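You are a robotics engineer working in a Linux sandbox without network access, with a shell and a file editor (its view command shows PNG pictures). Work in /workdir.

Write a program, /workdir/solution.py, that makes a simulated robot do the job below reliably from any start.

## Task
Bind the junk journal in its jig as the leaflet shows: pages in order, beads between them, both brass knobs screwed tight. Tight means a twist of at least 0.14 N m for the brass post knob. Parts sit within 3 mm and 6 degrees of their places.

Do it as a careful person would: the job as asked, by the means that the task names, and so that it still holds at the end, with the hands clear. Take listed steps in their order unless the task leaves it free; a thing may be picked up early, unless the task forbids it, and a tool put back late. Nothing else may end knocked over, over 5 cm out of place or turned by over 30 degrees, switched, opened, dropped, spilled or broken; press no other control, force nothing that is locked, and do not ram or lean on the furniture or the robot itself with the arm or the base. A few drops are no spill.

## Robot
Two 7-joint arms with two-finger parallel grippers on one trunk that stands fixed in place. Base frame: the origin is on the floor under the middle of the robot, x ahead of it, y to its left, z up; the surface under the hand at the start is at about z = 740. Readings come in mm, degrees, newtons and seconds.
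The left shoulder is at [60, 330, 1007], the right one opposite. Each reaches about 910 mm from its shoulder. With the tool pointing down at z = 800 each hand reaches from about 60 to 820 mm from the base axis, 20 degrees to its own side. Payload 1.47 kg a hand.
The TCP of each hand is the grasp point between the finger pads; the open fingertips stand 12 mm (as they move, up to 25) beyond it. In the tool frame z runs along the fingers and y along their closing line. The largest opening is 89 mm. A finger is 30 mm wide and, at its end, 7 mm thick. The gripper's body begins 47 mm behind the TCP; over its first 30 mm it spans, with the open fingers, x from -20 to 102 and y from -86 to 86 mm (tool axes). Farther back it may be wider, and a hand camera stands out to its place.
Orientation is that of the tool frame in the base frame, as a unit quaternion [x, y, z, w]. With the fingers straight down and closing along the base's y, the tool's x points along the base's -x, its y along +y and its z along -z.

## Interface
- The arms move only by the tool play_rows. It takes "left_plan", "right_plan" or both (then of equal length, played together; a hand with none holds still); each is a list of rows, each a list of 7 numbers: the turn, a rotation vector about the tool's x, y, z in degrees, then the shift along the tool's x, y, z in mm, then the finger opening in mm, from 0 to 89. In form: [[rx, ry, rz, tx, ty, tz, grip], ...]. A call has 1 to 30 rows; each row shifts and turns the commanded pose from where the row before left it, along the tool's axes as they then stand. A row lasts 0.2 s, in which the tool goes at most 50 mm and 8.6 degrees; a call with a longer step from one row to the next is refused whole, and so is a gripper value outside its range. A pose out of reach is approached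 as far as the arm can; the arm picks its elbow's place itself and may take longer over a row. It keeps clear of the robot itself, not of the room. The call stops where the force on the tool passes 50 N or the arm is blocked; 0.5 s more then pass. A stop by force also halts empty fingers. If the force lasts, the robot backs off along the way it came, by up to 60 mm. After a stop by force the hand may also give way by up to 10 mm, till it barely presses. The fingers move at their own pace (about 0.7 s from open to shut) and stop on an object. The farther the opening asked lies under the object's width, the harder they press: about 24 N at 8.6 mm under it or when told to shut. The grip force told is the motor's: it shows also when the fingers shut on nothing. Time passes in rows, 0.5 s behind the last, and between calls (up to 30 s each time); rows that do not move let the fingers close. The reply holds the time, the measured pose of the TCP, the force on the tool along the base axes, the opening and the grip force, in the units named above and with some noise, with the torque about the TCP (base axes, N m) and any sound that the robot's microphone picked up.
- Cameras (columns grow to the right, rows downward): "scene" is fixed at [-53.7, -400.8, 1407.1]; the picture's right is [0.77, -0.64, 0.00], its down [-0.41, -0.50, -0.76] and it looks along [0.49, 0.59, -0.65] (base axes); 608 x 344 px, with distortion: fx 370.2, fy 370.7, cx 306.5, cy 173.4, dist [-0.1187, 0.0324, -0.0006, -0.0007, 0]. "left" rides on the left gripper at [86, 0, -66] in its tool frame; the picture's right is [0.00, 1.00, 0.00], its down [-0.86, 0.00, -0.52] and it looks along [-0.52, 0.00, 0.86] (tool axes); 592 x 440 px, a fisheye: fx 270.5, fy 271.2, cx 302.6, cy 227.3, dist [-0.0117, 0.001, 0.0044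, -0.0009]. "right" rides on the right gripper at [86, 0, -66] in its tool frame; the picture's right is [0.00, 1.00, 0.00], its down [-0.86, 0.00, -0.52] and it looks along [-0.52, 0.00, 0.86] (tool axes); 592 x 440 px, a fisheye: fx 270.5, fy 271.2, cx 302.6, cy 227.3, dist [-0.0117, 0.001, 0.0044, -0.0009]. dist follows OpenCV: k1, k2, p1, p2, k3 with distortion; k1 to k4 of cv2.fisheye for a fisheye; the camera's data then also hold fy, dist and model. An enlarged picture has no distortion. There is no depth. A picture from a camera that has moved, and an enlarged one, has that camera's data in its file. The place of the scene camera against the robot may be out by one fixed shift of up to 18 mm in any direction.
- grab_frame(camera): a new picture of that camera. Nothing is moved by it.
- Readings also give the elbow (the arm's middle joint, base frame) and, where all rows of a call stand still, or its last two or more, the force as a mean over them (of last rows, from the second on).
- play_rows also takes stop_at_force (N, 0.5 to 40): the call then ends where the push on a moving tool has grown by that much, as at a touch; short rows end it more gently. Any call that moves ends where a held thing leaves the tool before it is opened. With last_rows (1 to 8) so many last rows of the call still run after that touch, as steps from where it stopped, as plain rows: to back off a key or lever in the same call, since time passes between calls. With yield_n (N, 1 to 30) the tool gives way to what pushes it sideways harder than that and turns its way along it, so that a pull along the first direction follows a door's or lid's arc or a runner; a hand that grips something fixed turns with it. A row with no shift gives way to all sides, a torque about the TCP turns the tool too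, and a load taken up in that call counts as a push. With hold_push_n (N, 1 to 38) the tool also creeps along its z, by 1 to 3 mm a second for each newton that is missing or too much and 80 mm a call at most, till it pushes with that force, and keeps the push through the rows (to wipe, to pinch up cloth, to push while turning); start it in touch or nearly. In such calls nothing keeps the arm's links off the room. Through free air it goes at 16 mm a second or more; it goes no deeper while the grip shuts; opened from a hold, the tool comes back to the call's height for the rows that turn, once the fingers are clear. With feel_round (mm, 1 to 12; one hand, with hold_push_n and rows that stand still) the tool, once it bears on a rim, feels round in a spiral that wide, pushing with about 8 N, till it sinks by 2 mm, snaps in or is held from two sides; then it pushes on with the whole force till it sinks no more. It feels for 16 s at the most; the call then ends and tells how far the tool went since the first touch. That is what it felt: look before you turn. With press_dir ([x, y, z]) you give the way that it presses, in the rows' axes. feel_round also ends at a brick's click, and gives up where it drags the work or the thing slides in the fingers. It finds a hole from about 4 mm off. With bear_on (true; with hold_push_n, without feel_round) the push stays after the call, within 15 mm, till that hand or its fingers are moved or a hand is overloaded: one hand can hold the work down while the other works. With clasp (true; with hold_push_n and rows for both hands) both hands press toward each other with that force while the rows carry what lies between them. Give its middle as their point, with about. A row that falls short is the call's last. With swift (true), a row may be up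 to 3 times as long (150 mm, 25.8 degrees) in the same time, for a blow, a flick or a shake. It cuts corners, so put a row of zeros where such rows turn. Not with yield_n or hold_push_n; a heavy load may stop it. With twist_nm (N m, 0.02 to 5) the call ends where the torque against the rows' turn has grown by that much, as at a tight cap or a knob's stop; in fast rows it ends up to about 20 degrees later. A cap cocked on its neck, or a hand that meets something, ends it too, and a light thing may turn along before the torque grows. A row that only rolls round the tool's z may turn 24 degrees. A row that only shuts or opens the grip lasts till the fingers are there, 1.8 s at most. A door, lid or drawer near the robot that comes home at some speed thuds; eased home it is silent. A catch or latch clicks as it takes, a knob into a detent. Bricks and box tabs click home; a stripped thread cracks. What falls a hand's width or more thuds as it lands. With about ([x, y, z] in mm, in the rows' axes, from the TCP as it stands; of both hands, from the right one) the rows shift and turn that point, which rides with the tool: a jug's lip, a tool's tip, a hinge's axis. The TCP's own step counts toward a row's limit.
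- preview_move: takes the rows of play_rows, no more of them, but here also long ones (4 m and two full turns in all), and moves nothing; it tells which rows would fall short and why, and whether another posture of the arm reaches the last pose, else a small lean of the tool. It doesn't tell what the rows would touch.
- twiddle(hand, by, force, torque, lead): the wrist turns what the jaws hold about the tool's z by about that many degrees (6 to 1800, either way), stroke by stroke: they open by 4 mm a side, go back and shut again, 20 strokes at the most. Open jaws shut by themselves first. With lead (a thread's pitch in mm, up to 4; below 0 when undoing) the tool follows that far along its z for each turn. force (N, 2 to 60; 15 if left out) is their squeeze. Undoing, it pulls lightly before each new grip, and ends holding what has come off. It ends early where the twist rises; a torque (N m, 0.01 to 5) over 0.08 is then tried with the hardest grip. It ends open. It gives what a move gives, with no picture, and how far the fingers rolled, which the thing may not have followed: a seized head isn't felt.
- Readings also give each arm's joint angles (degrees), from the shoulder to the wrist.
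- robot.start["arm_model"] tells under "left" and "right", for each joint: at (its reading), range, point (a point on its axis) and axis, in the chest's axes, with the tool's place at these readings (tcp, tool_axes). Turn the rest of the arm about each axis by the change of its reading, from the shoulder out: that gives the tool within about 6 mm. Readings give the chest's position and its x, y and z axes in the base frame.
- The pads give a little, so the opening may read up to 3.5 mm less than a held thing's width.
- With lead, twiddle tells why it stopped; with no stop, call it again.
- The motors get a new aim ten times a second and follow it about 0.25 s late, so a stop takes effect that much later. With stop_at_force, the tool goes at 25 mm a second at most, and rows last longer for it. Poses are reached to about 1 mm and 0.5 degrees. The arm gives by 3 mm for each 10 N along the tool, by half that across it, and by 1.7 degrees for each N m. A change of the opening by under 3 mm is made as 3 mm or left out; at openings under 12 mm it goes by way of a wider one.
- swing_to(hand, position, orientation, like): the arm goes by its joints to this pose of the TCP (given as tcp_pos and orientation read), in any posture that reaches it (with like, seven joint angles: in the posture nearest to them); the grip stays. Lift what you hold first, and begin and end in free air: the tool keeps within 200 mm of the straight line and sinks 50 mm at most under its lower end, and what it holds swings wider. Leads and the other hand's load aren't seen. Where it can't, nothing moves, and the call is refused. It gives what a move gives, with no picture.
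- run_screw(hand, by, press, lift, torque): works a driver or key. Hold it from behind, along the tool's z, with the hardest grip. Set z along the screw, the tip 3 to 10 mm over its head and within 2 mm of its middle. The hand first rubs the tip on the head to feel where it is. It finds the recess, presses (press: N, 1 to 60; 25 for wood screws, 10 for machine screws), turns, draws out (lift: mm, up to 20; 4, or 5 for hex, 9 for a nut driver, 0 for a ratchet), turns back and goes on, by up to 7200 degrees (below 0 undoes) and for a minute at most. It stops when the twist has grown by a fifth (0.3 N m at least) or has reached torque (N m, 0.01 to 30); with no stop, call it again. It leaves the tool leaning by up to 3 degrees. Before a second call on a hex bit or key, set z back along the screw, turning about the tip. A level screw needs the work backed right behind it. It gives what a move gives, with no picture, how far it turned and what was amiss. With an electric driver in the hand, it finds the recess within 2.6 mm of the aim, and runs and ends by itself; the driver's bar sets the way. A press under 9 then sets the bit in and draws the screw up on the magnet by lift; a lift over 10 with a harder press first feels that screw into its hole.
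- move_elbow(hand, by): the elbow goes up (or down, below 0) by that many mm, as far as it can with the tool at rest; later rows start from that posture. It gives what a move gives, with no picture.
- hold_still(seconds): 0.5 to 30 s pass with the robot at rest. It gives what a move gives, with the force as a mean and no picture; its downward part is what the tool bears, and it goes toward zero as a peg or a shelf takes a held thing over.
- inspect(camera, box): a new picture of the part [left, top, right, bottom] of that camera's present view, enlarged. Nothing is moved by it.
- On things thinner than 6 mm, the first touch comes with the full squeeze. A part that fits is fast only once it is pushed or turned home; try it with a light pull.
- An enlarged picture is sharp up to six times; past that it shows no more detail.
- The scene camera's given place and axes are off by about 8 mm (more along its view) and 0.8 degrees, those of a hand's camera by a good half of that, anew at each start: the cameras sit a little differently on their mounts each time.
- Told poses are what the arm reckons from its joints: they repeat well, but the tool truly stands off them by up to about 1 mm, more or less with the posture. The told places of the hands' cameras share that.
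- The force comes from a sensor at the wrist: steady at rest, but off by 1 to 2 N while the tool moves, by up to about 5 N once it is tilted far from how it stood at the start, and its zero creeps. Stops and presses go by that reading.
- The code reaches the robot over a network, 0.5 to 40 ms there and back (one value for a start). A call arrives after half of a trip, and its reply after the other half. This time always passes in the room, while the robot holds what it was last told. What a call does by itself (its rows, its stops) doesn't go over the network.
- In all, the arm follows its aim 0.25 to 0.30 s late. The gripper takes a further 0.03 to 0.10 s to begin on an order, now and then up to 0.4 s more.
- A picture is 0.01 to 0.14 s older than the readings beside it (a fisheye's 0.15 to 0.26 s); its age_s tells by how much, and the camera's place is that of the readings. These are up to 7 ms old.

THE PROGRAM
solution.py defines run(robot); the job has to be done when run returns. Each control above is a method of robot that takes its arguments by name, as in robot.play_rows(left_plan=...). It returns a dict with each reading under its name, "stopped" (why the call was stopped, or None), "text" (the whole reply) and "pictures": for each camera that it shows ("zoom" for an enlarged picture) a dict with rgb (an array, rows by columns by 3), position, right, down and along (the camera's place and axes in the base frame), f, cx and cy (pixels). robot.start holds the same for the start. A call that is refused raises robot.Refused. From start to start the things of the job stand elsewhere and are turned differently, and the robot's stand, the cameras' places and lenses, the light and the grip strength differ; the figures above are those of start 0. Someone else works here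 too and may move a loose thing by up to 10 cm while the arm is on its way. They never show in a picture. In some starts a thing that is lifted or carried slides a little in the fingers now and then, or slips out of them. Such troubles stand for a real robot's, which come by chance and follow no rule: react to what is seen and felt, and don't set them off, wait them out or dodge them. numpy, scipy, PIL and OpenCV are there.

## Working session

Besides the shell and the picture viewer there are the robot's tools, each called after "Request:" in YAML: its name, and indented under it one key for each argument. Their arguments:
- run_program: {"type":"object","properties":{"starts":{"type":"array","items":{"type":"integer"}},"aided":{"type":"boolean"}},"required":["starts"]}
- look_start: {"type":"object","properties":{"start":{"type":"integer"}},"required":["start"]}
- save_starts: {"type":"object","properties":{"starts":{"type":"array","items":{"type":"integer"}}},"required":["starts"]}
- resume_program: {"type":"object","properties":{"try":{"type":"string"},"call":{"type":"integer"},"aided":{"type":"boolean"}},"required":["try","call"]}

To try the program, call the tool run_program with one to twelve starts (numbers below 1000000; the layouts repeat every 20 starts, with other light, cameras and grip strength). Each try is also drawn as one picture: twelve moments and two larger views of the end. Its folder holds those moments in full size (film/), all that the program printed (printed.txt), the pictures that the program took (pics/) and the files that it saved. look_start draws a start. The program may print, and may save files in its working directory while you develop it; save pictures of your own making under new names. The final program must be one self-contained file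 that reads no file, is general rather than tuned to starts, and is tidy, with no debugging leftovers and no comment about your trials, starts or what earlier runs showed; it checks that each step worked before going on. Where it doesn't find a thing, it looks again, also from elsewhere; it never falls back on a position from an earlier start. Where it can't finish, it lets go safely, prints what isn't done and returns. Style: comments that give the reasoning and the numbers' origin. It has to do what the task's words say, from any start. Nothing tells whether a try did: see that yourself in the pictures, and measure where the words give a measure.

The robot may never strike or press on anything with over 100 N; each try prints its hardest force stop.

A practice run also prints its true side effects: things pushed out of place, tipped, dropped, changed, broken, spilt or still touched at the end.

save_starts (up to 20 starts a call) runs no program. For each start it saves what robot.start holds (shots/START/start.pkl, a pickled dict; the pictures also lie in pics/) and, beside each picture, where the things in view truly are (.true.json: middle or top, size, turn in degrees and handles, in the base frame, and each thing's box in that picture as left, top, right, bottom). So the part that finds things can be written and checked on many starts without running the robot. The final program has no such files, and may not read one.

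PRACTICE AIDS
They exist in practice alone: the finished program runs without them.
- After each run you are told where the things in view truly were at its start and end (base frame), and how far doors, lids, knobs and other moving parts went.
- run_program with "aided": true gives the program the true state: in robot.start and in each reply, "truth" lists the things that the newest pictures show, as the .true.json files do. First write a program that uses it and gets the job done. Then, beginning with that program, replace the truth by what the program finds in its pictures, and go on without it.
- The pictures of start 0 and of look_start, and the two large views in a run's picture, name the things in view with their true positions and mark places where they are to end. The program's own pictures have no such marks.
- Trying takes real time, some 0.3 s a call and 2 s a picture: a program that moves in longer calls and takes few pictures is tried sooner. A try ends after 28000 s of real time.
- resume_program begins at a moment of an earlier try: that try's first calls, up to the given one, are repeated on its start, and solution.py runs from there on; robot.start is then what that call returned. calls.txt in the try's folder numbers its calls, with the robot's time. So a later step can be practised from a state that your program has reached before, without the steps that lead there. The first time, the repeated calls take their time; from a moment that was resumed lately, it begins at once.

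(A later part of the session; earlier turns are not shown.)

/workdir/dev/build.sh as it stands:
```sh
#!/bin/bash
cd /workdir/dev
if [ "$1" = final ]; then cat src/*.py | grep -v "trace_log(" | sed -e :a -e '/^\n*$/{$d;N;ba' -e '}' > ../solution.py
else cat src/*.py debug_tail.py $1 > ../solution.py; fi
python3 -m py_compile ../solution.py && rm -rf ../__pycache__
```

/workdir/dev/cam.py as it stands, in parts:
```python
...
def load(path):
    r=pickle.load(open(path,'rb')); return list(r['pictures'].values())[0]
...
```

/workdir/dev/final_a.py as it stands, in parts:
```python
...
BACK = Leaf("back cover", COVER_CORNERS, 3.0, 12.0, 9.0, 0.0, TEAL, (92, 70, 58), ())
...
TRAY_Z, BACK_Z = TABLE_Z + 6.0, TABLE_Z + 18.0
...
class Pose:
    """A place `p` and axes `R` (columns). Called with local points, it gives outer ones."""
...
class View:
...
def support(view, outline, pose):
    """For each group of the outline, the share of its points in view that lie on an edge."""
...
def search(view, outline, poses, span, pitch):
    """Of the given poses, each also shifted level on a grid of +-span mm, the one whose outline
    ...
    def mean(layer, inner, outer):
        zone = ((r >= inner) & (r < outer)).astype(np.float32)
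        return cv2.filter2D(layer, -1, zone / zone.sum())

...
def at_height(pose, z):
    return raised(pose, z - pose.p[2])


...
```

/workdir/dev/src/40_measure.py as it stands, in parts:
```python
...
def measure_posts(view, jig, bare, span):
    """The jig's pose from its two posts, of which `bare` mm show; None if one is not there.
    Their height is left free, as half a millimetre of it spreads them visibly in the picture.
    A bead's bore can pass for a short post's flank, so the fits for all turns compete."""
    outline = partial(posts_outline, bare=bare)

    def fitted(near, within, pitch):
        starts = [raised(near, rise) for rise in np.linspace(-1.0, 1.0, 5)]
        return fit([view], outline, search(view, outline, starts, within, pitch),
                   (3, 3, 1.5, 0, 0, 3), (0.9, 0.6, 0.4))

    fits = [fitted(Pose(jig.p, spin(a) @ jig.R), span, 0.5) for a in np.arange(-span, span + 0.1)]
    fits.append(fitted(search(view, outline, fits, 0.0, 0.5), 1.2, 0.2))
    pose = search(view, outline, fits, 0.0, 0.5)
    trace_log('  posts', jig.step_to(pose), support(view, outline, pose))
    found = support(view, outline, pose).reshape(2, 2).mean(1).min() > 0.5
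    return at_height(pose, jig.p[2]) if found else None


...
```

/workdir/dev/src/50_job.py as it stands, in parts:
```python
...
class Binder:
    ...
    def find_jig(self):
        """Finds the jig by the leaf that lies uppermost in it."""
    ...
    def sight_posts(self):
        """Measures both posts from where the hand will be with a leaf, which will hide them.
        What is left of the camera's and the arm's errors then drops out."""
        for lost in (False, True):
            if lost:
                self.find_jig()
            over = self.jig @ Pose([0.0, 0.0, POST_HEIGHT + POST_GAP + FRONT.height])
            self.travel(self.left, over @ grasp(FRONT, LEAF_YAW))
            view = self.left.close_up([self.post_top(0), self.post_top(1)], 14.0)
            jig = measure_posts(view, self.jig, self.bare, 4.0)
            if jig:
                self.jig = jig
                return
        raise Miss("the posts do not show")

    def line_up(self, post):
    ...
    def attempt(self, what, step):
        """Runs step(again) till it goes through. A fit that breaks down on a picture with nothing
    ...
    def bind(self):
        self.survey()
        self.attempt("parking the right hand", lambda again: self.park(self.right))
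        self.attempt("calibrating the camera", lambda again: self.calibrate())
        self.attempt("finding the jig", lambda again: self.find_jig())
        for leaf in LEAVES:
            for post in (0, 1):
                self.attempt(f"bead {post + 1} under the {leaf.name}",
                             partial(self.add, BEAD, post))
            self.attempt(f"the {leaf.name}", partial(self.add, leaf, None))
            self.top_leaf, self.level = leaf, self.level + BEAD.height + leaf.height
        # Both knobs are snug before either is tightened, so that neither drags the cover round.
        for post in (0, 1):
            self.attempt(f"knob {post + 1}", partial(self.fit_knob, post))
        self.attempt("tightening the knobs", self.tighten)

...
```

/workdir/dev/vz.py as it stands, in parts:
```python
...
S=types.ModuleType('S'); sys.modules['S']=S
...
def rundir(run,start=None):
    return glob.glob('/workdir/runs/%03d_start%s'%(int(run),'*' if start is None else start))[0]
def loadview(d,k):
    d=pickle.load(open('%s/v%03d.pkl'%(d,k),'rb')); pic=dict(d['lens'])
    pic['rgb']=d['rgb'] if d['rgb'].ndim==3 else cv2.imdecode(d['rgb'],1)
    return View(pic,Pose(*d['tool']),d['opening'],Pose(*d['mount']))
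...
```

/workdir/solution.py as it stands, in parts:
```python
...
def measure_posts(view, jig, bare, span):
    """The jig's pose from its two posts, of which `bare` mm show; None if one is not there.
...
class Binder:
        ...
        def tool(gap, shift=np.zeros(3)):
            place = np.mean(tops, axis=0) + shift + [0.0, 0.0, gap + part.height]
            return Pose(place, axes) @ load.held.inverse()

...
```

```bash
cd /workdir/dev; cat > t_catch.py <<'E'
import glob,re,numpy as np
np.set_printoptions(suppress=True,precision=2,linewidth=200)
for d in sorted(glob.glob('/workdir/runs/05[37]_*')):
    log=open(d+'/log.txt').read(); pz=float(re.search(r'mount (\S+)',log)[1]); part=None; out=[]; F=[]; first=False
    for l in log.split('\n'):
        m=re.match(r'#\d+ grip (\w+)',l)
        if m: part=m[1]; first=True
        m=re.match(r'#(\d+) lower (\S+) True \[(.*?)\]',l)
        if m: out.append('%s@%.1f'%(part,float(m[3].split()[2])))
    print(d[-7:],pz,*out)
E
python3 t_catch.py; grep -E "grip|lower|seated| post |measure bead|DONE" /workdir/runs/057_start42/log.txt | sed -n 3,40p | cut -c1-150
```

```text
start20 747.8 knob@-0.2
start21 748.0 bead@-9.7 bead@-9.5
start22 747.4 bead@-9.9 knob@-0.1
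start23 747.6 knob@-0.7
start24 747.9 bead@-1.1 knob@-0.7
start25 747.6 pink@-13.2
start26 747.5 knob@-1.1
start27 747.6 knob@-0.4
start28 747.8 bead@-10.0 bead@-9.9 knob@-0.6
start29 747.9 knob@-0.2
start34 748.0
start39 747.0
start30 747.8 bead@-9.9
start31 747.8 bead@-10.0
start32 747.2 bead@-10.4
start33 747.6
start35 747.6
start36 747.9 bead@-9.7 knob@-0.3
start37 748.2 bead@-9.8 knob@-0.6
start38 748.1 bead@-0.2 bead@-9.4 bead@-9.7 knob@-0.8 knob@-0.8
start42 748.2 bead@-9.6 bead@-9.3 bead@-9.7 pink@-12.9 bead@-9.7 knob@0.0 knob@-0.4
start44 748.0 bead@-9.8 knob@0.3
start47 747.4 bead@-10.1 bead@-10.5
start49 747.2 blue@-13.4 bead@-10.5
#45 DONE finding the jig 76.40 [24.0, -6.3, -12.6, 138.7, -1.7, 47.6, -147.6] 
#49   measure bead [-0.19  1.1   1.07  0.    0.    0.  ] [1.   1.   0.96 0.89]
#53   measure bead [-0.8  -0.21 -0.78  0.    0.    0.  ] [1.   1.   0.96 1.  ]
#57 grip bead [270.41 -44.71 755.29] [-0.11 -0.09 -0.19] 17.80 15.80
#60   measure bead [-0.46 -0.24  0.08  0.13  0.06  0.  ] [0.88 0.82 0.95 0.81]
#60   post [ 0.15 -0.02  0.  ] [0.72 0.92]
#63 lower -14.00 True [ 0.12  0.23 -9.64] [-0.3, -0.4, 0.5]
#65 lower -14.00 False [ -0.18   0.13 -13.94] [-0.3, -0.2, 0.4]
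#66 lower -60.50 False [ -0.78   0.13 -60.74] [-0.1, -0.3, 0.4]
#67 seated True [-0.38  0.33  0.26] [-0.1, -0.2, 0.4]
#71   measure bead [0.33 0.53 0.18 0.   0.   0.  ] [0.72 0.97 0.92 1.  ]
#71 DONE bead 1 under the cream page 121.70 [24.9, -10.8, -17.8, 145.2, -4.5, 45.4, -149.4] 
#75   measure bead [0.9  0.8  0.55 0.   0.   0.  ] [1.   1.   0.92 0.85]
#79   measure bead [-0.69 -0.01  0.05  0.    0.    0.  ] [1.   0.95 0.96 1.  ]
#83 grip bead [270.43   7.29 755.6 ] [-0.33  0.01  0.5 ] 17.80 13.70
#86   measure bead [ 0.11  0.02 -0.16  0.17 -0.2  -0.  ] [0.95 0.68 0.95 1.  ]
#86   post [ 0.23 -0.15  0.  ] [0.75 1.  ]
#89 lower -14.00 True [-0.03  0.66 -9.26] [-0.4, 0.2, 0.4]
#91 lower -14.00 False [  0.37   0.06 -14.06] [-0.3, 0.3, 0.1]
#92 lower -60.50 False [  0.27  -0.54 -60.76] [-0.3, 0.0, 0.3]
#93 seated True [-0.03 -0.44  0.34] [-0.2, 0.0, 0.4]
#97   measure bead [ 0.58 -0.07  0.59  0.    0.    0.  ] [0.72 0.97 0.96 1.  ]
#97 DONE bead 2 under the cream page 165.80 [20.0, 0.3, -14.0, 133.6, 0.3, 46.0, -154.1] 
#113 grip cream page [427.16 469.59 748.24] [ 0.37  0.21 -0.13] 24.10 20.00
#119 lower -14.00 False [  0.2    0.14 -14.21] [0.0, -0.1, 0.1]
#120 lower -51.50 False [  0.     0.44 -51.61] [-0.1, -0.2, 0.0]
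#121 seated True [ 0.3   0.34 -0.01] [-0.2, -0.2, 0.4]
#125 DONE the cream page 217.70 [17.6, -11.7, 2.3, 137.9, 0.4, 54.0, 110.0] 
#130   measure bead [0.34 0.31 0.86 0.   0.   0.  ] [1.   1.   0.96 0.79]
#134   measure bead [ 0.12  0.14 -0.37  0.    0.    0.  ] [1.   0.98 1.   1.  ]
#138 grip bead [322.58   7.75 755.49] [-0.28  0.35  0.11] 17.80 14.50
#142   measure bead [-0.99 -0.02  0.1  -0.5  -0.13 -0.  ] [0.95 0.87 0.95 0.94]
#142   post [ 0.03 -0.02  0.  ] [0.97 1.  ]
#145 lower -14.00 False [  0.24  -0.63 -14.21] [0.0, -0.2, -0.1]
#146 lower -49.50 False [  0.34  -0.23 -49.51] [0.1, -0.6, 0.1]
#147 seated True [ 0.24 -0.43  0.29] [-0.3, -0.2, 0.0]
#153   measure bead [ 0.71 -0.06  0.38  0.    0.    0.  ] [0.78 0.92 0.96 0.89]
#153 DONE bead 1 under the pink page 265.10 [38.9, -13.8, -31.6, 144.3, -9.5, 47.9, -145.5] 
```

```bash
cd /workdir/dev; python3 - <<'E'
p='src/40_measure.py'; s=open(p).read()
s=s.replace('''    found = support(view, outline, pose).reshape(2, 2).mean(1).min() > 0.5
    return at_height(pose, jig.p[2]) if found else None
''','''    return pose if support(view, outline, pose).reshape(2, 2).mean(1).min() > 0.5 else None
''')
open(p,'w').write(s)
p='src/50_job.py'; s=open(p).read()
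s=s.replace('''        for lost in (False, True):
            if lost:
                self.find_jig()
            over =''','''        for lost in (self.jig is None, True):
            if lost:
                self.find_jig()
            over =''')
s=s.replace('''            if jig:
                self.jig = jig
                return
''','''            if jig:
                self.jig = at_height(jig, BACK_Z)
                if self.top_leaf is BACK:
                    # The long posts give the camera's height to 0.2 mm; the touch gave it to 0.5.
                    self.left.mount = Pose([0.0, 0.0, jig.p[2] - BACK_Z]) @ self.left.mount
                return
''')
s=s.replace('''self.attempt("finding the jig", lambda again: self.find_jig())''','''self.attempt("finding the jig", lambda again: self.sight_posts())''')
open(p,'w').write(s)
E
./build.sh final; cp ../solution.py final_b.py; awk 'length>100' final_b.py; grep -n -i "trace_log\|trial\|start [0-9]" final_b.py; python3 -m pyflakes final_b.py 2>&1 | head; diff final_a.py final_b.py
```

```text
python3.13: No module named pyflakes
979c979
< def measure(view, part, guess, span, tilt=0.0):
---
> def measure(view, part, guess, span, tilt=0.0, rough=False):
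993a994,996
>     # At a rough distance either rim of a knob may lock onto the other. One shows that it is there.
>     if rough and part is KNOB:
>         return pose if shares.max() > 0.7 else None
997c1000
<     if is_leaf and (shares[1] < 0.6 or leaf_by_colour(view, pose) is not part):
---
>     if is_leaf and (shares[1] < 0.6 or not has_colour(view, part, pose)):
1022,1023c1025,1027
< def leaf_by_colour(view, pose):
<     """Which leaf lies at the pose, by its board's colour against its own white scrap."""
---
> def has_colour(view, leaf, pose):
>     """Whether the board's colour, taken against its own white scrap, is this leaf's rather than
>     that of another which can still be in sight: the one before it or any that come after."""
1028c1032
<         return None
---
>         return False
1030c1034,1035
<     return min(LEAVES, key=lambda leaf: np.linalg.norm(tint - hues(leaf.colour)))
---
>     rivals = LEAVES[max(LEAVES.index(leaf) - 1, 0):]
>     return min(rivals, key=lambda one: np.linalg.norm(tint - hues(one.colour))) is leaf
1042c1047,1049
<     """The jig's pose from its two posts, of which `bare` mm show; None if one is not there."""
---
>     """The jig's pose from its two posts, of which `bare` mm show; None if one is not there.
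>     Their height is left free, as half a millimetre of it spreads them visibly in the picture.
>     A bead's bore can pass for a short post's flank, so the fits for all turns compete."""
1044,1047c1051,1060
<     starts = [Pose(jig.p, spin(a) @ jig.R) for a in np.arange(-span, span + 0.1, 1.0)]
<     pose = fit([view], outline, search(view, outline, starts, span, 0.5), (3, 3, 0, 0, 0, 3),
<                (0.9, 0.6, 0.4))
<     return pose if support(view, outline, pose).reshape(2, 2).mean(1).min() > 0.45 else None
---
> 
>     def fitted(near, within, pitch):
>         starts = [raised(near, rise) for rise in np.linspace(-1.0, 1.0, 5)]
>         return fit([view], outline, search(view, outline, starts, within, pitch),
>                    (3, 3, 1.5, 0, 0, 3), (0.9, 0.6, 0.4))
> 
>     fits = [fitted(Pose(jig.p, spin(a) @ jig.R), span, 0.5) for a in np.arange(-span, span + 0.1)]
>     fits.append(fitted(search(view, outline, fits, 0.0, 0.5), 1.2, 0.2))
>     pose = search(view, outline, fits, 0.0, 0.5)
>     return pose if support(view, outline, pose).reshape(2, 2).mean(1).min() > 0.5 else None
1292c1305
<         round give the camera's pose but for its height, which a touch on the button gives."""
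---
>         round give the camera's pose but for its height, which a touch on the page gives."""
1312,1324c1325,1347
<         pose = sightings[-1][0] @ mount @ sightings[-1][1]
<         hand.order = 14.0                           # both fingertips then meet the button
<         lift = page.button_height + finger_reach(hand.order)
<         button = upright([*pose([0.0, BUTTON_Y, 0.0])[:2], TRAY_Z + page.height + lift], LEAF_YAW)
<         self.travel(hand, raised(button, 8.0))
<         touched = hand.feel(raised(button, -6.0), 0.5, 2.0)
<         page_z = hand.pose.p[2] - lift
<         hand.go(raised(button, 20.0))
<         mount, _ = solve_mount(mount, sightings, page_z)
<         # Had the page gone, the touch would have come a button's height and more too low.
<         if not touched or abs(page_z - TRAY_Z - page.height) > 5.0:
<             raise Miss(f"the {page.name}'s button was not felt where it was seen")
<         hand.mount = mount
---
>         tool, seen = sightings[-1]
>         hand.mount, _ = solve_mount(mount, sightings, self.feel_page(page, tool @ mount @ seen))
>         pose = tool @ hand.mount @ seen
>         # Had the page been moved meanwhile, the fingers would have felt the tray instead.
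>         seen = measure(hand.close_up(pose(extent(page)), 14.0), page, pose, 6.0, 2.0)
>         if not seen or np.linalg.norm(seen.p - pose.p) > 3.0:
>             raise Miss(f"the {page.name} is no longer where it was")
> 
>     def feel_page(self, page, pose):
>         """The height of a page's face, as the fingertips feel it on both sides of its button."""
>         hand = self.left
>         hand.order = 2 * page.radius + FINGER_PLAY
>         reach = finger_reach(hand.order)
>         place = np.append(pose([0.0, BUTTON_Y, 0.0])[:2], TRAY_Z + page.height + reach)
>         face = upright(place, hand.easy_yaw(place, pose.yaw + LEAF_YAW))
>         self.travel(hand, raised(face, 30.0))
>         blocked = hand.feel(raised(face, 6.0), 3.0, 4.0)
>         touched = not blocked and hand.feel(raised(face, -6.0), 1.0, 2.0)
>         height = hand.pose.p[2] - reach
>         hand.go(raised(face, 30.0))
>         if not touched:
>             raise Miss(f"the {page.name} was not felt where it was seen")
>         return height
1373c1396,1397
<             seen = measure(close, part, pose, 16.0 if rough else 10.0, 3.0 if is_leaf else 0.0)
---
>             span, tilt = 16.0 if rough else 10.0, 3.0 if is_leaf else 0.0
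>             seen = measure(close, part, pose, span, tilt, rough)
1464c1488
<         for lost in (False, True):
---
>         for lost in (self.jig is None, True):
1472c1496,1499
<                 self.jig = jig
---
>                 self.jig = at_height(jig, BACK_Z)
>                 if self.top_leaf is BACK:
>                     # The long posts give the camera's height to 0.2 mm; the touch gave it to 0.5.
>                     self.left.mount = Pose([0.0, 0.0, jig.p[2] - BACK_Z]) @ self.left.mount
1694c1721
<         self.attempt("finding the jig", lambda again: self.find_jig())
---
>         self.attempt("finding the jig", lambda again: self.sight_posts())
```

```bash
cd /workdir/dev; python3 - <<'E'
from vz import *
for s,k in ((105,46),(101,54),(42,55)):
    d=rundir(64,s); v=loadview(d,k); st=pickle.load(open(sorted(glob.glob(d+'/s0*.pkl'))[-1],'rb')); jig=Pose(*st['jig'])
    p=S.measure_posts(v,jig,25.,4.); m=Pose([0,0,p.p[2]-BACK_Z])@Pose(*st['mount']); v.camera=v.tool@m
    print(p.p,S.measure_posts(v,jig,25.,4.).p)
E
cmp final_b.py ../solution.py && echo final
```

```text
[474.89 121.94 758.74] [474.89 121.94 758.  ]
[523.99 271.55 757.48] [523.99 271.55 758.  ]
[425.94 272.31 758.61] [425.94 272.31 758.  ]
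final
```

Request:
run_program:
  starts: [201,202,203,204,205,207,209,211,213,214,216,218]

```text
start 201: the program ran to its end; ended at 1327 s after 719 calls; force stops 0; side effects: none; picture: runs/065_start201/film.png
truly, at the start (base frame, mm): spacer bead middle [370.0, 60.0, 750.0], turned -90.0 degrees; spacer bead middle [370.0, 8.0, 750.0], turned -90.0 degrees; cream journal page middle [547.0, 449.0, 751.0], turned -85.0 degrees; spacer bead middle [370.0, -44.0, 750.0], turned -90.0 degrees; spacer bead middle [370.0, -96.0, 750.0], turned -90.0 degrees; pink journal page middle [406.0, 586.0, 751.0], turned -85.0 degrees; spacer bead middle [370.0, -148.0, 750.0], turned -90.0 degrees; spacer bead middle [422.0, 60.0, 750.0], turned -90.0 degrees; blue journal page middle [533.0, 598.0, 751.0], turned -85.0 degrees; spacer bead middle [422.0, 8.0, 750.0], turned -90.0 degrees; spacer bead middle [417.0, -27.0, 750.0], turned -54.0 degrees; brown journal page middle [420.0, 437.0, 751.0], turned -85.0 degrees; spacer bead middle [422.0, -96.0, 750.0], turned -90.0 degrees; spacer bead middle [422.0, -148.0, 750.0], turned -90.0 degrees; front cover middle [535.0, 5.0, 753.0], turned -90.0 degrees; brass post knob middle [505.0, -120.0, 752.0], turned 90.0 degrees
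truly, at the end (base frame, mm): cream journal page middle [525.0, 220.0, 772.0], turned -91.0 degrees; pink journal page middle [525.0, 220.0, 784.0], turned -91.0 degrees; blue journal page middle [524.0, 220.0, 795.0], turned -91.0 degrees; brown journal page middle [525.0, 221.0, 806.0], turned -91.0 degrees; front cover middle [524.0, 221.0, 818.0], turned -92.0 degrees; brass post knob middle [495.0, 273.0, 821.0], turned -65.0 degrees; brass post knob middle [555.0, 272.0, 821.0], turned 4.0 degrees; back cover middle [525.0, 221.0, 788.0], turned -91.0 degrees; binding jig middle [525.0, 221.0, 749.0], turned -90.0 degrees; journal page board middle [480.0, 518.0, 744.0], turned -85.0 degrees
bead 1 under the pink page: the bead is no longer where it was
The journal is bound and both knobs are tight.

start 202: the program ran to its end; ended at 1380 s after 733 calls; force stops 0; side effects: none; picture: runs/065_start202/film.png
truly, at the start (base frame, mm): spacer bead middle [270.0, 60.0, 750.0], turned -90.0 degrees; spacer bead middle [270.0, 8.0, 750.0], turned -90.0 degrees; cream journal page middle [418.0, 418.0, 751.0], turned -100.0 degrees; spacer bead middle [270.0, -44.0, 750.0], turned -90.0 degrees; spacer bead middle [253.0, -94.0, 750.0], turned 123.0 degrees; pink journal page middle [317.0, 587.0, 751.0], turned -100.0 degrees; spacer bead middle [270.0, -148.0, 750.0], turned -90.0 degrees; spacer bead middle [322.0, 60.0, 750.0], turned -90.0 degrees; blue journal page middle [443.0, 566.0, 751.0], turned -100.0 degrees; spacer bead middle [322.0, 8.0, 750.0], turned -90.0 degrees; spacer bead middle [322.0, -44.0, 750.0], turned -90.0 degrees; brown journal page middle [292.0, 440.0, 751.0], turned -100.0 degrees; spacer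 bead middle [322.0, -96.0, 750.0], turned -90.0 degrees; spacer bead middle [322.0, -148.0, 750.0], turned -90.0 degrees; front cover middle [435.0, 5.0, 753.0], turned -90.0 degrees; brass post knob middle [405.0, -120.0, 752.0], turned 90.0 degrees
truly, at the end (base frame, mm): cream journal page middle [427.0, 221.0, 772.0], turned -93.0 degrees; pink journal page middle [427.0, 221.0, 784.0], turned -93.0 degrees; blue journal page middle [427.0, 222.0, 795.0], turned -92.0 degrees; brown journal page middle [426.0, 221.0, 806.0], turned -93.0 degrees; front cover middle [426.0, 221.0, 818.0], turned -93.0 degrees; brass post knob middle [399.0, 274.0, 821.0], turned -54.0 degrees; brass post knob middle [459.0, 272.0, 821.0], turned 49.0 degrees; back cover middle [426.0, 221.0, 788.0], turned -92.0 degrees; binding jig middle [427.0, 221.0, 749.0], turned -92.0 degrees; journal page board middle [371.0, 502.0, 744.0], turned -100.0 degrees; green t-shirt middle [576.0, -362.0, 772.0], its own corners (two of the hem, then the upper outer ends) [[581.0, -441.0, 741.0], [572.0, -369.0, 741.0], [674.0, -312.0, 741.0], [499.0, -417.0, 741.0]], the middle of its top edge [598.0, -278.0, 745.0], 20% lying open
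the cream page: the cream page no longer sits square in the fingers
The journal is bound and both knobs are tight.

start 203: the program ran to its end; ended at 1257 s after 673 calls; force stops 0; side effects: none; picture: runs/065_start203/film.png
truly, at the start (base frame, mm): spacer bead middle [320.0, 10.0, 750.0], turned -90.0 degrees; spacer bead middle [310.0, -33.0, 750.0], turned -95.0 degrees; cream journal page middle [486.0, 402.0, 751.0], turned -85.0 degrees; spacer bead middle [320.0, -94.0, 750.0], turned -90.0 degrees; spacer bead middle [320.0, -146.0, 750.0], turned -90.0 degrees; pink journal page middle [346.0, 541.0, 751.0], turned -85.0 degrees; spacer bead middle [320.0, -198.0, 750.0], turned -90.0 degrees; spacer bead middle [361.0, 23.0, 750.0], turned 136.0 degrees; blue journal page middle [474.0, 552.0, 751.0], turned -85.0 degrees; spacer bead middle [372.0, -42.0, 750.0], turned -90.0 degrees; spacer bead middle [372.0, -94.0, 750.0], turned -90.0 degrees; brown journal page middle [359.0, 392.0, 751.0], turned -85.0 degrees; spacer bead middle [372.0, -146.0, 750.0], turned -90.0 degrees; spacer bead middle [372.0, -198.0, 750.0], turned -90.0 degrees; front cover middle [485.0, -45.0, 753.0], turned -90.0 degrees; brass post knob middle [455.0, -170.0, 752.0], turned 90.0 degrees
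truly, at the end (base frame, mm): cream journal page middle [476.0, 170.0, 772.0], turned -92.0 degrees; pink journal page middle [476.0, 171.0, 784.0], turned -92.0 degrees; blue journal page middle [477.0, 170.0, 795.0], turned -92.0 degrees; brown journal page middle [476.0, 170.0, 806.0], turned -93.0 degrees; front cover middle [476.0, 170.0, 818.0], turned -93.0 degrees; brass post knob middle [448.0, 223.0, 821.0], turned -58.0 degrees; brass post knob middle [508.0, 221.0, 821.0], turned 5.0 degrees; journal page board middle [420.0, 472.0, 744.0], turned -85.0 degrees; back cover middle [477.0, 170.0, 788.0], turned -92.0 degrees; binding jig middle [477.0, 170.0, 749.0], turned -91.0 degrees
The journal is bound and both knobs are tight.

start 204: the program ran to its end; ended at 1532 s after 827 calls; force stops 0; side effects: none; picture: runs/065_start204/film.png
truly, at the start (base frame, mm): spacer bead middle [370.0, -90.0, 750.0], turned -90.0 degrees; spacer bead middle [370.0, -142.0, 750.0], turned -90.0 degrees; cream journal page middle [532.0, 304.0, 751.0], turned -88.0 degrees; spacer bead middle [370.0, -194.0, 750.0], turned -90.0 degrees; spacer bead middle [388.0, -238.0, 750.0], turned -65.0 degrees; pink journal page middle [400.0, 450.0, 751.0], turned -88.0 degrees; spacer bead middle [370.0, -298.0, 750.0], turned -90.0 degrees; spacer bead middle [422.0, -90.0, 750.0], turned -90.0 degrees; blue journal page middle [528.0, 454.0, 751.0], turned -88.0 degrees; spacer bead middle [422.0, -142.0, 750.0], turned -90.0 degrees; spacer bead middle [422.0, -194.0, 750.0], turned -90.0 degrees; brown journal page middle [404.0, 300.0, 751.0], turned -88.0 degrees; spacer bead middle [422.0, -246.0, 750.0], turned -90.0 degrees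; spacer bead middle [422.0, -298.0, 750.0], turned -90.0 degrees; front cover middle [535.0, -145.0, 753.0], turned -90.0 degrees; brass post knob middle [505.0, -270.0, 752.0], turned 90.0 degrees
truly, at the end (base frame, mm): cream journal page middle [526.0, 70.0, 772.0], turned -91.0 degrees; pink journal page middle [527.0, 71.0, 784.0], turned -92.0 degrees; blue journal page middle [526.0, 71.0, 795.0], turned -92.0 degrees; brown journal page middle [526.0, 71.0, 806.0], turned -92.0 degrees; front cover middle [525.0, 70.0, 818.0], turned -92.0 degrees; brass post knob middle [498.0, 124.0, 821.0], turned -92.0 degrees; brass post knob middle [558.0, 122.0, 821.0], turned -21.0 degrees; journal page board middle [470.0, 377.0, 744.0], turned -88.0 degrees
bead 1 under the front cover: the bead is no longer where it was
The journal is bound and both knobs are tight.

start 205: the program ran to its end; ended at 1476 s after 782 calls; force stops 0; side effects: none; picture: runs/065_start205/film.png
truly, at the start (base frame, mm): spacer bead middle [320.0, -90.0, 750.0], turned -90.0 degrees; spacer bead middle [336.0, -157.0, 750.0], turned -122.0 degrees; cream journal page middle [464.0, 281.0, 751.0], turned -88.0 degrees; spacer bead middle [320.0, -194.0, 750.0], turned -90.0 degrees; spacer bead middle [320.0, -246.0, 750.0], turned -90.0 degrees; pink journal page middle [331.0, 427.0, 751.0], turned -88.0 degrees; spacer bead middle [320.0, -298.0, 750.0], turned -90.0 degrees; spacer bead middle [385.0, -94.0, 750.0], turned -74.0 degrees; blue journal page middle [459.0, 431.0, 751.0], turned -88.0 degrees; spacer bead middle [372.0, -142.0, 750.0], turned -90.0 degrees; spacer bead middle [372.0, -194.0, 750.0], turned -90.0 degrees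; brown journal page middle [336.0, 277.0, 751.0], turned -88.0 degrees; spacer bead middle [372.0, -246.0, 750.0], turned -90.0 degrees; spacer bead middle [368.0, -279.0, 750.0], turned -177.0 degrees; front cover middle [484.0, -179.0, 753.0], turned -179.0 degrees; brass post knob middle [474.0, -268.0, 752.0], turned -152.0 degrees
truly, at the end (base frame, mm): cream journal page middle [477.0, 70.0, 772.0], turned -92.0 degrees; pink journal page middle [476.0, 70.0, 784.0], turned -92.0 degrees; blue journal page middle [477.0, 70.0, 795.0], turned -91.0 degrees; brown journal page middle [475.0, 70.0, 806.0], turned -93.0 degrees; front cover middle [476.0, 70.0, 818.0], turned -92.0 degrees; brass post knob middle [508.0, 121.0, 821.0], turned 101.0 degrees; brass post knob middle [448.0, 123.0, 821.0], turned -18.0 degrees; journal page board middle [401.0, 354.0, 744.0], turned -88.0 degrees
bead 1 under the front cover: the bead is no longer where it was
The journal is bound and both knobs are tight.

start 207: the program ran to its end; ended at 1316 s after 713 calls; force stops 0; side effects: none; picture: runs/065_start207/film.png
truly, at the start (base frame, mm): spacer bead middle [414.0, 47.0, 750.0], turned 43.0 degrees; spacer bead middle [420.0, 8.0, 750.0], turned -90.0 degrees; cream journal page middle [574.0, 435.0, 751.0], turned -90.0 degrees; spacer bead middle [420.0, -44.0, 750.0], turned -90.0 degrees; spacer bead middle [420.0, -96.0, 750.0], turned -90.0 degrees; pink journal page middle [445.0, 584.0, 751.0], turned -90.0 degrees; spacer bead middle [420.0, -148.0, 750.0], turned -90.0 degrees; spacer bead middle [472.0, 60.0, 750.0], turned -90.0 degrees; blue journal page middle [573.0, 585.0, 751.0], turned -90.0 degrees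; spacer bead middle [477.0, -3.0, 750.0], turned 119.0 degrees; spacer bead middle [472.0, -44.0, 750.0], turned -90.0 degrees; brown journal page middle [446.0, 434.0, 751.0], turned -90.0 degrees; spacer bead middle [472.0, -96.0, 750.0], turned -90.0 degrees; spacer bead middle [472.0, -148.0, 750.0], turned -90.0 degrees; front cover middle [585.0, 5.0, 753.0], turned -90.0 degrees; brass post knob middle [555.0, -120.0, 752.0], turned 90.0 degrees
truly, at the end (base frame, mm): cream journal page middle [576.0, 221.0, 772.0], turned -91.0 degrees; pink journal page middle [576.0, 221.0, 784.0], turned -91.0 degrees; blue journal page middle [576.0, 221.0, 795.0], turned -91.0 degrees; brown journal page middle [576.0, 220.0, 806.0], turned -91.0 degrees; front cover middle [575.0, 220.0, 818.0], turned -91.0 degrees; brass post knob middle [546.0, 273.0, 821.0], turned -40.0 degrees; brass post knob middle [606.0, 272.0, 821.0], turned -70.0 degrees; back cover middle [575.0, 221.0, 788.0], turned -91.0 degrees; journal page board middle [513.0, 509.0, 744.0], turned -90.0 degrees
The journal is bound and both knobs are tight.

start 209: the program ran to its end; ended at 1810 s after 970 calls; force stops 0; side effects: none; picture: runs/065_start209/film.png
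truly, at the start (base frame, mm): spacer bead middle [370.0, -90.0, 750.0], turned -90.0 degrees; spacer bead middle [386.0, -149.0, 750.0], turned -163.0 degrees; cream journal page middle [545.0, 262.0, 751.0], turned -87.0 degrees; spacer bead middle [370.0, -194.0, 750.0], turned -90.0 degrees; spacer bead middle [370.0, -246.0, 750.0], turned -90.0 degrees; pink journal page middle [409.0, 405.0, 751.0], turned -87.0 degrees; spacer bead middle [370.0, -298.0, 750.0], turned -90.0 degrees; spacer bead middle [422.0, -90.0, 750.0], turned -90.0 degrees; blue journal page middle [537.0, 412.0, 751.0], turned -87.0 degrees; spacer bead middle [422.0, -142.0, 750.0], turned -90.0 degrees; spacer bead middle [422.0, -194.0, 750.0], turned -90.0 degrees; brown journal page middle [417.0, 255.0, 751.0], turned -87.0 degrees; spacer bead middle [422.0, -246.0, 750.0], turned -90.0 degrees; spacer bead middle [422.0, -298.0, 750.0], turned -90.0 degrees; front cover middle [535.0, -145.0, 753.0], turned -90.0 degrees; brass post knob middle [505.0, -270.0, 752.0], turned 90.0 degrees
truly, at the end (base frame, mm): cream journal page middle [527.0, 70.0, 772.0], turned -91.0 degrees; pink journal page middle [527.0, 70.0, 784.0], turned -91.0 degrees; blue journal page middle [527.0, 70.0, 795.0], turned -91.0 degrees; brown journal page middle [526.0, 70.0, 806.0], turned -91.0 degrees; front cover middle [526.0, 70.0, 818.0], turned -92.0 degrees; brass post knob middle [497.0, 123.0, 821.0], turned -100.0 degrees; brass post knob middle [557.0, 122.0, 821.0], turned -66.0 degrees; journal page board middle [481.0, 333.0, 744.0], turned -87.0 degrees
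bead 1 under the pink page: the bead is no longer where it was
bead 1 under the blue page: the bead slipped out of the fingers
the brown page: the brown page slipped out of the fingers
the brown page: the brown page slipped out of the fingers
The journal is bound and both knobs are tight.

start 211: the program ran to its end; ended at 27 s after 18 calls; force stops 9, the hardest at 74 N; side effects: none; picture: runs/065_start211/film.png
truly, at the start (base frame, mm): spacer bead middle [320.0, -40.0, 750.0], turned -90.0 degrees; spacer bead middle [335.0, -77.0, 750.0], turned -34.0 degrees; cream journal page middle [487.0, 348.0, 751.0], turned -85.0 degrees; spacer bead middle [320.0, -144.0, 750.0], turned -90.0 degrees; spacer bead middle [320.0, -196.0, 750.0], turned -90.0 degrees; pink journal page middle [347.0, 487.0, 751.0], turned -85.0 degrees; spacer bead middle [320.0, -248.0, 750.0], turned -90.0 degrees; spacer bead middle [372.0, -40.0, 750.0], turned -90.0 degrees; blue journal page middle [474.0, 498.0, 751.0], turned -85.0 degrees; spacer bead middle [372.0, -92.0, 750.0], turned -90.0 degrees; spacer bead middle [372.0, -144.0, 750.0], turned -90.0 degrees; brown journal page middle [360.0, 337.0, 751.0], turned -85.0 degrees; spacer bead middle [372.0, -196.0, 750.0], turned -90.0 degrees; spacer bead middle [392.0, -246.0, 750.0], turned 173.0 degrees; front cover middle [485.0, -95.0, 753.0], turned -90.0 degrees; brass post knob middle [455.0, -220.0, 752.0], turned 90.0 degrees
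truly, at the end (base frame, mm): spacer bead middle [320.0, -40.0, 750.0], turned -90.0 degrees; spacer bead middle [335.0, -77.0, 750.0], turned -34.0 degrees; cream journal page middle [487.0, 348.0, 751.0], turned -85.0 degrees; spacer bead middle [320.0, -144.0, 750.0], turned -90.0 degrees; spacer bead middle [320.0, -196.0, 750.0], turned -90.0 degrees; pink journal page middle [347.0, 487.0, 751.0], turned -85.0 degrees; spacer bead middle [320.0, -248.0, 750.0], turned -90.0 degrees; spacer bead middle [372.0, -40.0, 750.0], turned -90.0 degrees; blue journal page middle [474.0, 498.0, 751.0], turned -85.0 degrees; spacer bead middle [372.0, -92.0, 750.0], turned -90.0 degrees; spacer bead middle [372.0, -144.0, 750.0], turned -90.0 degrees; brown journal page middle [360.0, 337.0, 751.0], turned -85.0 degrees; spacer bead middle [372.0, -196.0, 750.0], turned -90.0 degrees; spacer bead middle [392.0, -246.0, 750.0], turned 173.0 degrees; front cover middle [485.0, -95.0, 753.0], turned -90.0 degrees; brass post knob middle [455.0, -220.0, 752.0], turned 90.0 degrees
parking the right hand: the right hand did not get to [ 310. -694. 1097.]
parking the right hand: the right hand did not get to [ 310. -694. 1097.]
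parking the right hand: the right hand did not get to [ 310. -694. 1097.]
parking the right hand: the right hand did not get to [ 310. -694. 1097.]
parking the right hand: the right hand did not get to [ 310. -694. 1097.]
parking the right hand: the right hand did not get to [ 310. -694. 1097.]
Not done: parking the right hand, and all that comes after it.
withdrawing: the right hand did not get to [ 310. -694. 1097.]
withdrawing: the right hand did not get to [ 310. -694. 1097.]
withdrawing: the right hand did not get to [ 310. -694. 1097.]

start 213: the program ran to its end; ended at 1509 s after 801 calls; force stops 0; side effects: none; picture: runs/065_start213/film.png
truly, at the start (base frame, mm): spacer bead middle [270.0, 10.0, 750.0], turned -90.0 degrees; spacer bead middle [252.0, -31.0, 750.0], turned 110.0 degrees; cream journal page middle [422.0, 383.0, 751.0], turned -94.0 degrees; spacer bead middle [270.0, -94.0, 750.0], turned -90.0 degrees; spacer bead middle [270.0, -146.0, 750.0], turned -90.0 degrees; pink journal page middle [306.0, 542.0, 751.0], turned -94.0 degrees; spacer bead middle [270.0, -198.0, 750.0], turned -90.0 degrees; spacer bead middle [322.0, 10.0, 750.0], turned -90.0 degrees; blue journal page middle [433.0, 532.0, 751.0], turned -94.0 degrees; spacer bead middle [322.0, -42.0, 750.0], turned -90.0 degrees; spacer bead middle [322.0, -94.0, 750.0], turned -90.0 degrees; brown journal page middle [295.0, 392.0, 751.0], turned -94.0 degrees; spacer bead middle [322.0, -146.0, 750.0], turned -90.0 degrees; spacer bead middle [322.0, -198.0, 750.0], turned -90.0 degrees; front cover middle [435.0, -45.0, 753.0], turned -90.0 degrees; brass post knob middle [405.0, -170.0, 752.0], turned 90.0 degrees
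truly, at the end (base frame, mm): cream journal page middle [426.0, 171.0, 772.0], turned -92.0 degrees; pink journal page middle [426.0, 172.0, 784.0], turned -92.0 degrees; blue journal page middle [426.0, 171.0, 795.0], turned -93.0 degrees; brown journal page middle [426.0, 171.0, 806.0], turned -93.0 degrees; front cover middle [425.0, 172.0, 818.0], turned -94.0 degrees; brass post knob middle [458.0, 222.0, 821.0], turned -81.0 degrees; brass post knob middle [398.0, 225.0, 821.0], turned 88.0 degrees; journal page board middle [368.0, 462.0, 744.0], turned -94.0 degrees; back cover middle [426.0, 172.0, 788.0], turned -92.0 degrees; binding jig middle [426.0, 172.0, 749.0], turned -92.0 degrees; green t-shirt middle [576.0, -412.0, 772.0], its own corners (two of the hem, then the upper outer ends) [[580.0, -491.0, 741.0], [572.0, -419.0, 741.0], [674.0, -363.0, 741.0], [499.0, -467.0, 741.0]], the middle of its top edge [598.0, -328.0, 745.0], 20% lying open
bead 2 under the pink page: the bead slipped out of the fingers
bead 1 under the brown page: the bead is no longer where it was
knob 1: the knob slipped out of the fingers
The journal is bound and both knobs are tight.

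start 214: the program ran to its end; ended at 1303 s after 712 calls; force stops 0; side effects: none; picture: runs/065_start214/film.png
truly, at the start (base frame, mm): spacer bead middle [277.0, 36.0, 750.0], turned -103.0 degrees; spacer bead middle [269.0, -3.0, 750.0], turned -89.0 degrees; cream journal page middle [435.0, 411.0, 751.0], turned -93.0 degrees; spacer bead middle [269.0, -55.0, 750.0], turned -89.0 degrees; spacer bead middle [270.0, -107.0, 750.0], turned -89.0 degrees; pink journal page middle [315.0, 568.0, 751.0], turned -93.0 degrees; spacer bead middle [271.0, -159.0, 750.0], turned -89.0 degrees; spacer bead middle [320.0, 50.0, 750.0], turned -89.0 degrees; blue journal page middle [442.0, 561.0, 751.0], turned -93.0 degrees; spacer bead middle [321.0, -2.0, 750.0], turned -89.0 degrees; spacer bead middle [321.0, -54.0, 750.0], turned -89.0 degrees; brown journal page middle [307.0, 418.0, 751.0], turned -93.0 degrees; spacer bead middle [322.0, -106.0, 750.0], turned -89.0 degrees; spacer bead middle [323.0, -158.0, 750.0], turned -89.0 degrees; front cover middle [434.0, -4.0, 753.0], turned -89.0 degrees; brass post knob middle [423.0, -119.0, 752.0], turned -52.0 degrees
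truly, at the end (base frame, mm): cream journal page middle [425.0, 220.0, 772.0], turned -91.0 degrees; pink journal page middle [424.0, 220.0, 784.0], turned -91.0 degrees; blue journal page middle [424.0, 221.0, 795.0], turned -91.0 degrees; brown journal page middle [425.0, 221.0, 806.0], turned -92.0 degrees; front cover middle [424.0, 221.0, 818.0], turned -92.0 degrees; brass post knob middle [455.0, 272.0, 821.0], turned 139.0 degrees; brass post knob middle [395.0, 274.0, 821.0], turned -74.0 degrees; back cover middle [424.0, 221.0, 788.0], turned -91.0 degrees; binding jig middle [424.0, 221.0, 749.0], turned -91.0 degrees; journal page board middle [379.0, 489.0, 744.0], turned -93.0 degrees; green t-shirt middle [576.0, -362.0, 772.0], its own corners (two of the hem, then the upper outer ends) [[581.0, -441.0, 741.0], [572.0, -369.0, 741.0], [674.0, -312.0, 741.0], [499.0, -417.0, 741.0]], the middle of its top edge [598.0, -278.0, 745.0], 20% lying open
bead 2 under the brown page: the bead is no longer where it was
The journal is bound and both knobs are tight.

start 216: the program ran to its end; ended at 1322 s after 713 calls; force stops 0; side effects: none; picture: runs/065_start216/film.png
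truly, at the start (base frame, mm): spacer bead middle [423.0, 7.0, 750.0], turned 109.0 degrees; spacer bead middle [408.0, -38.0, 750.0], turned -92.0 degrees; cream journal page middle [586.0, 405.0, 751.0], turned -90.0 degrees; spacer bead middle [407.0, -90.0, 750.0], turned -92.0 degrees; spacer bead middle [410.0, -154.0, 750.0], turned -7.0 degrees; pink journal page middle [457.0, 554.0, 751.0], turned -90.0 degrees; spacer bead middle [404.0, -194.0, 750.0], turned -92.0 degrees; spacer bead middle [462.0, 13.0, 750.0], turned -92.0 degrees; blue journal page middle [585.0, 555.0, 751.0], turned -90.0 degrees; spacer bead middle [457.0, -55.0, 750.0], turned 19.0 degrees; spacer bead middle [455.0, -106.0, 750.0], turned 112.0 degrees; brown journal page middle [458.0, 404.0, 751.0], turned -90.0 degrees; spacer bead middle [457.0, -143.0, 750.0], turned -92.0 degrees; spacer bead middle [456.0, -195.0, 750.0], turned -92.0 degrees; front cover middle [573.0, -45.0, 753.0], turned -92.0 degrees; brass post knob middle [540.0, -169.0, 752.0], turned 88.0 degrees
truly, at the end (base frame, mm): cream journal page middle [578.0, 172.0, 772.0], turned -92.0 degrees; pink journal page middle [578.0, 172.0, 784.0], turned -92.0 degrees; blue journal page middle [578.0, 172.0, 795.0], turned -92.0 degrees; brown journal page middle [578.0, 172.0, 806.0], turned -92.0 degrees; front cover middle [577.0, 171.0, 818.0], turned -93.0 degrees; brass post knob middle [609.0, 223.0, 821.0], turned -86.0 degrees; brass post knob middle [549.0, 224.0, 821.0], turned -111.0 degrees; journal page board middle [526.0, 480.0, 744.0], turned -90.0 degrees
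The journal is bound and both knobs are tight.

start 218: the program ran to its end; ended at 1313 s after 716 calls; force stops 0; side effects: none; picture: runs/065_start218/film.png
truly, at the start (base frame, mm): spacer bead middle [270.0, -40.0, 750.0], turned -90.0 degrees; spacer bead middle [270.0, -92.0, 750.0], turned -90.0 degrees; cream journal page middle [445.0, 328.0, 751.0], turned -91.0 degrees; spacer bead middle [270.0, -144.0, 750.0], turned -90.0 degrees; spacer bead middle [270.0, -196.0, 750.0], turned -90.0 degrees; pink journal page middle [320.0, 480.0, 751.0], turned -91.0 degrees; spacer bead middle [270.0, -248.0, 750.0], turned -90.0 degrees; spacer bead middle [312.0, -54.0, 750.0], turned -179.0 degrees; blue journal page middle [448.0, 478.0, 751.0], turned -91.0 degrees; spacer bead middle [322.0, -92.0, 750.0], turned -90.0 degrees; spacer bead middle [322.0, -144.0, 750.0], turned -90.0 degrees; brown journal page middle [317.0, 330.0, 751.0], turned -91.0 degrees; spacer bead middle [322.0, -196.0, 750.0], turned -90.0 degrees; spacer bead middle [322.0, -248.0, 750.0], turned -90.0 degrees; front cover middle [401.0, -109.0, 753.0], turned 93.0 degrees; brass post knob middle [405.0, -220.0, 752.0], turned 90.0 degrees
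truly, at the end (base frame, mm): cream journal page middle [427.0, 120.0, 772.0], turned -92.0 degrees; pink journal page middle [427.0, 121.0, 784.0], turned -92.0 degrees; blue journal page middle [427.0, 120.0, 795.0], turned -92.0 degrees; brown journal page middle [427.0, 120.0, 806.0], turned -92.0 degrees; front cover middle [426.0, 120.0, 818.0], turned -92.0 degrees; brass post knob middle [458.0, 172.0, 821.0], turned -62.0 degrees; brass post knob middle [398.0, 173.0, 821.0], turned -2.0 degrees; journal page board middle [387.0, 404.0, 744.0], turned -91.0 degrees; back cover middle [427.0, 121.0, 788.0], turned -91.0 degrees; green t-shirt middle [576.0, -462.0, 772.0], its own corners (two of the hem, then the upper outer ends) [[580.0, -541.0, 741.0], [572.0, -469.0, 741.0], [674.0, -413.0, 741.0], [499.0, -517.0, 741.0]], the middle of its top edge [598.0, -378.0, 745.0], 20% lying open; binding jig middle [427.0, 121.0, 749.0], turned -91.0 degrees
The journal is bound and both knobs are tight.
```

```bash
cd /workdir/runs/065_start211; cat calls.txt | cut -c1-160; ls pics film
```

```text
1 8.6 s move_elbow
2 11.1 s play_rows
3 12.3 s play_rows
4 13.2 s play_rows
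5 14.3 s play_rows
6 15.1 s play_rows
7 16.2 s play_rows
8 17.1 s play_rows
9 18.2 s play_rows
10 19.1 s play_rows
11 20.2 s play_rows
12 21.0 s play_rows
13 22.1 s play_rows
14 23.0 s play_rows
15 24.1 s play_rows
16 24.9 s play_rows
17 26.1 s play_rows
18 26.9 s play_rows
film:
00_0s.png
01_0s.png
02_9s.png
03_9s.png
04_14s.png
05_14s.png
06_20s.png
07_20s.png
08_26s.png
09_26s.png
10_27s.png
11_27s.png

pics:
000_left.json
000_left.png
000_right.json
000_right.png
000_scene.json
000_scene.png
```

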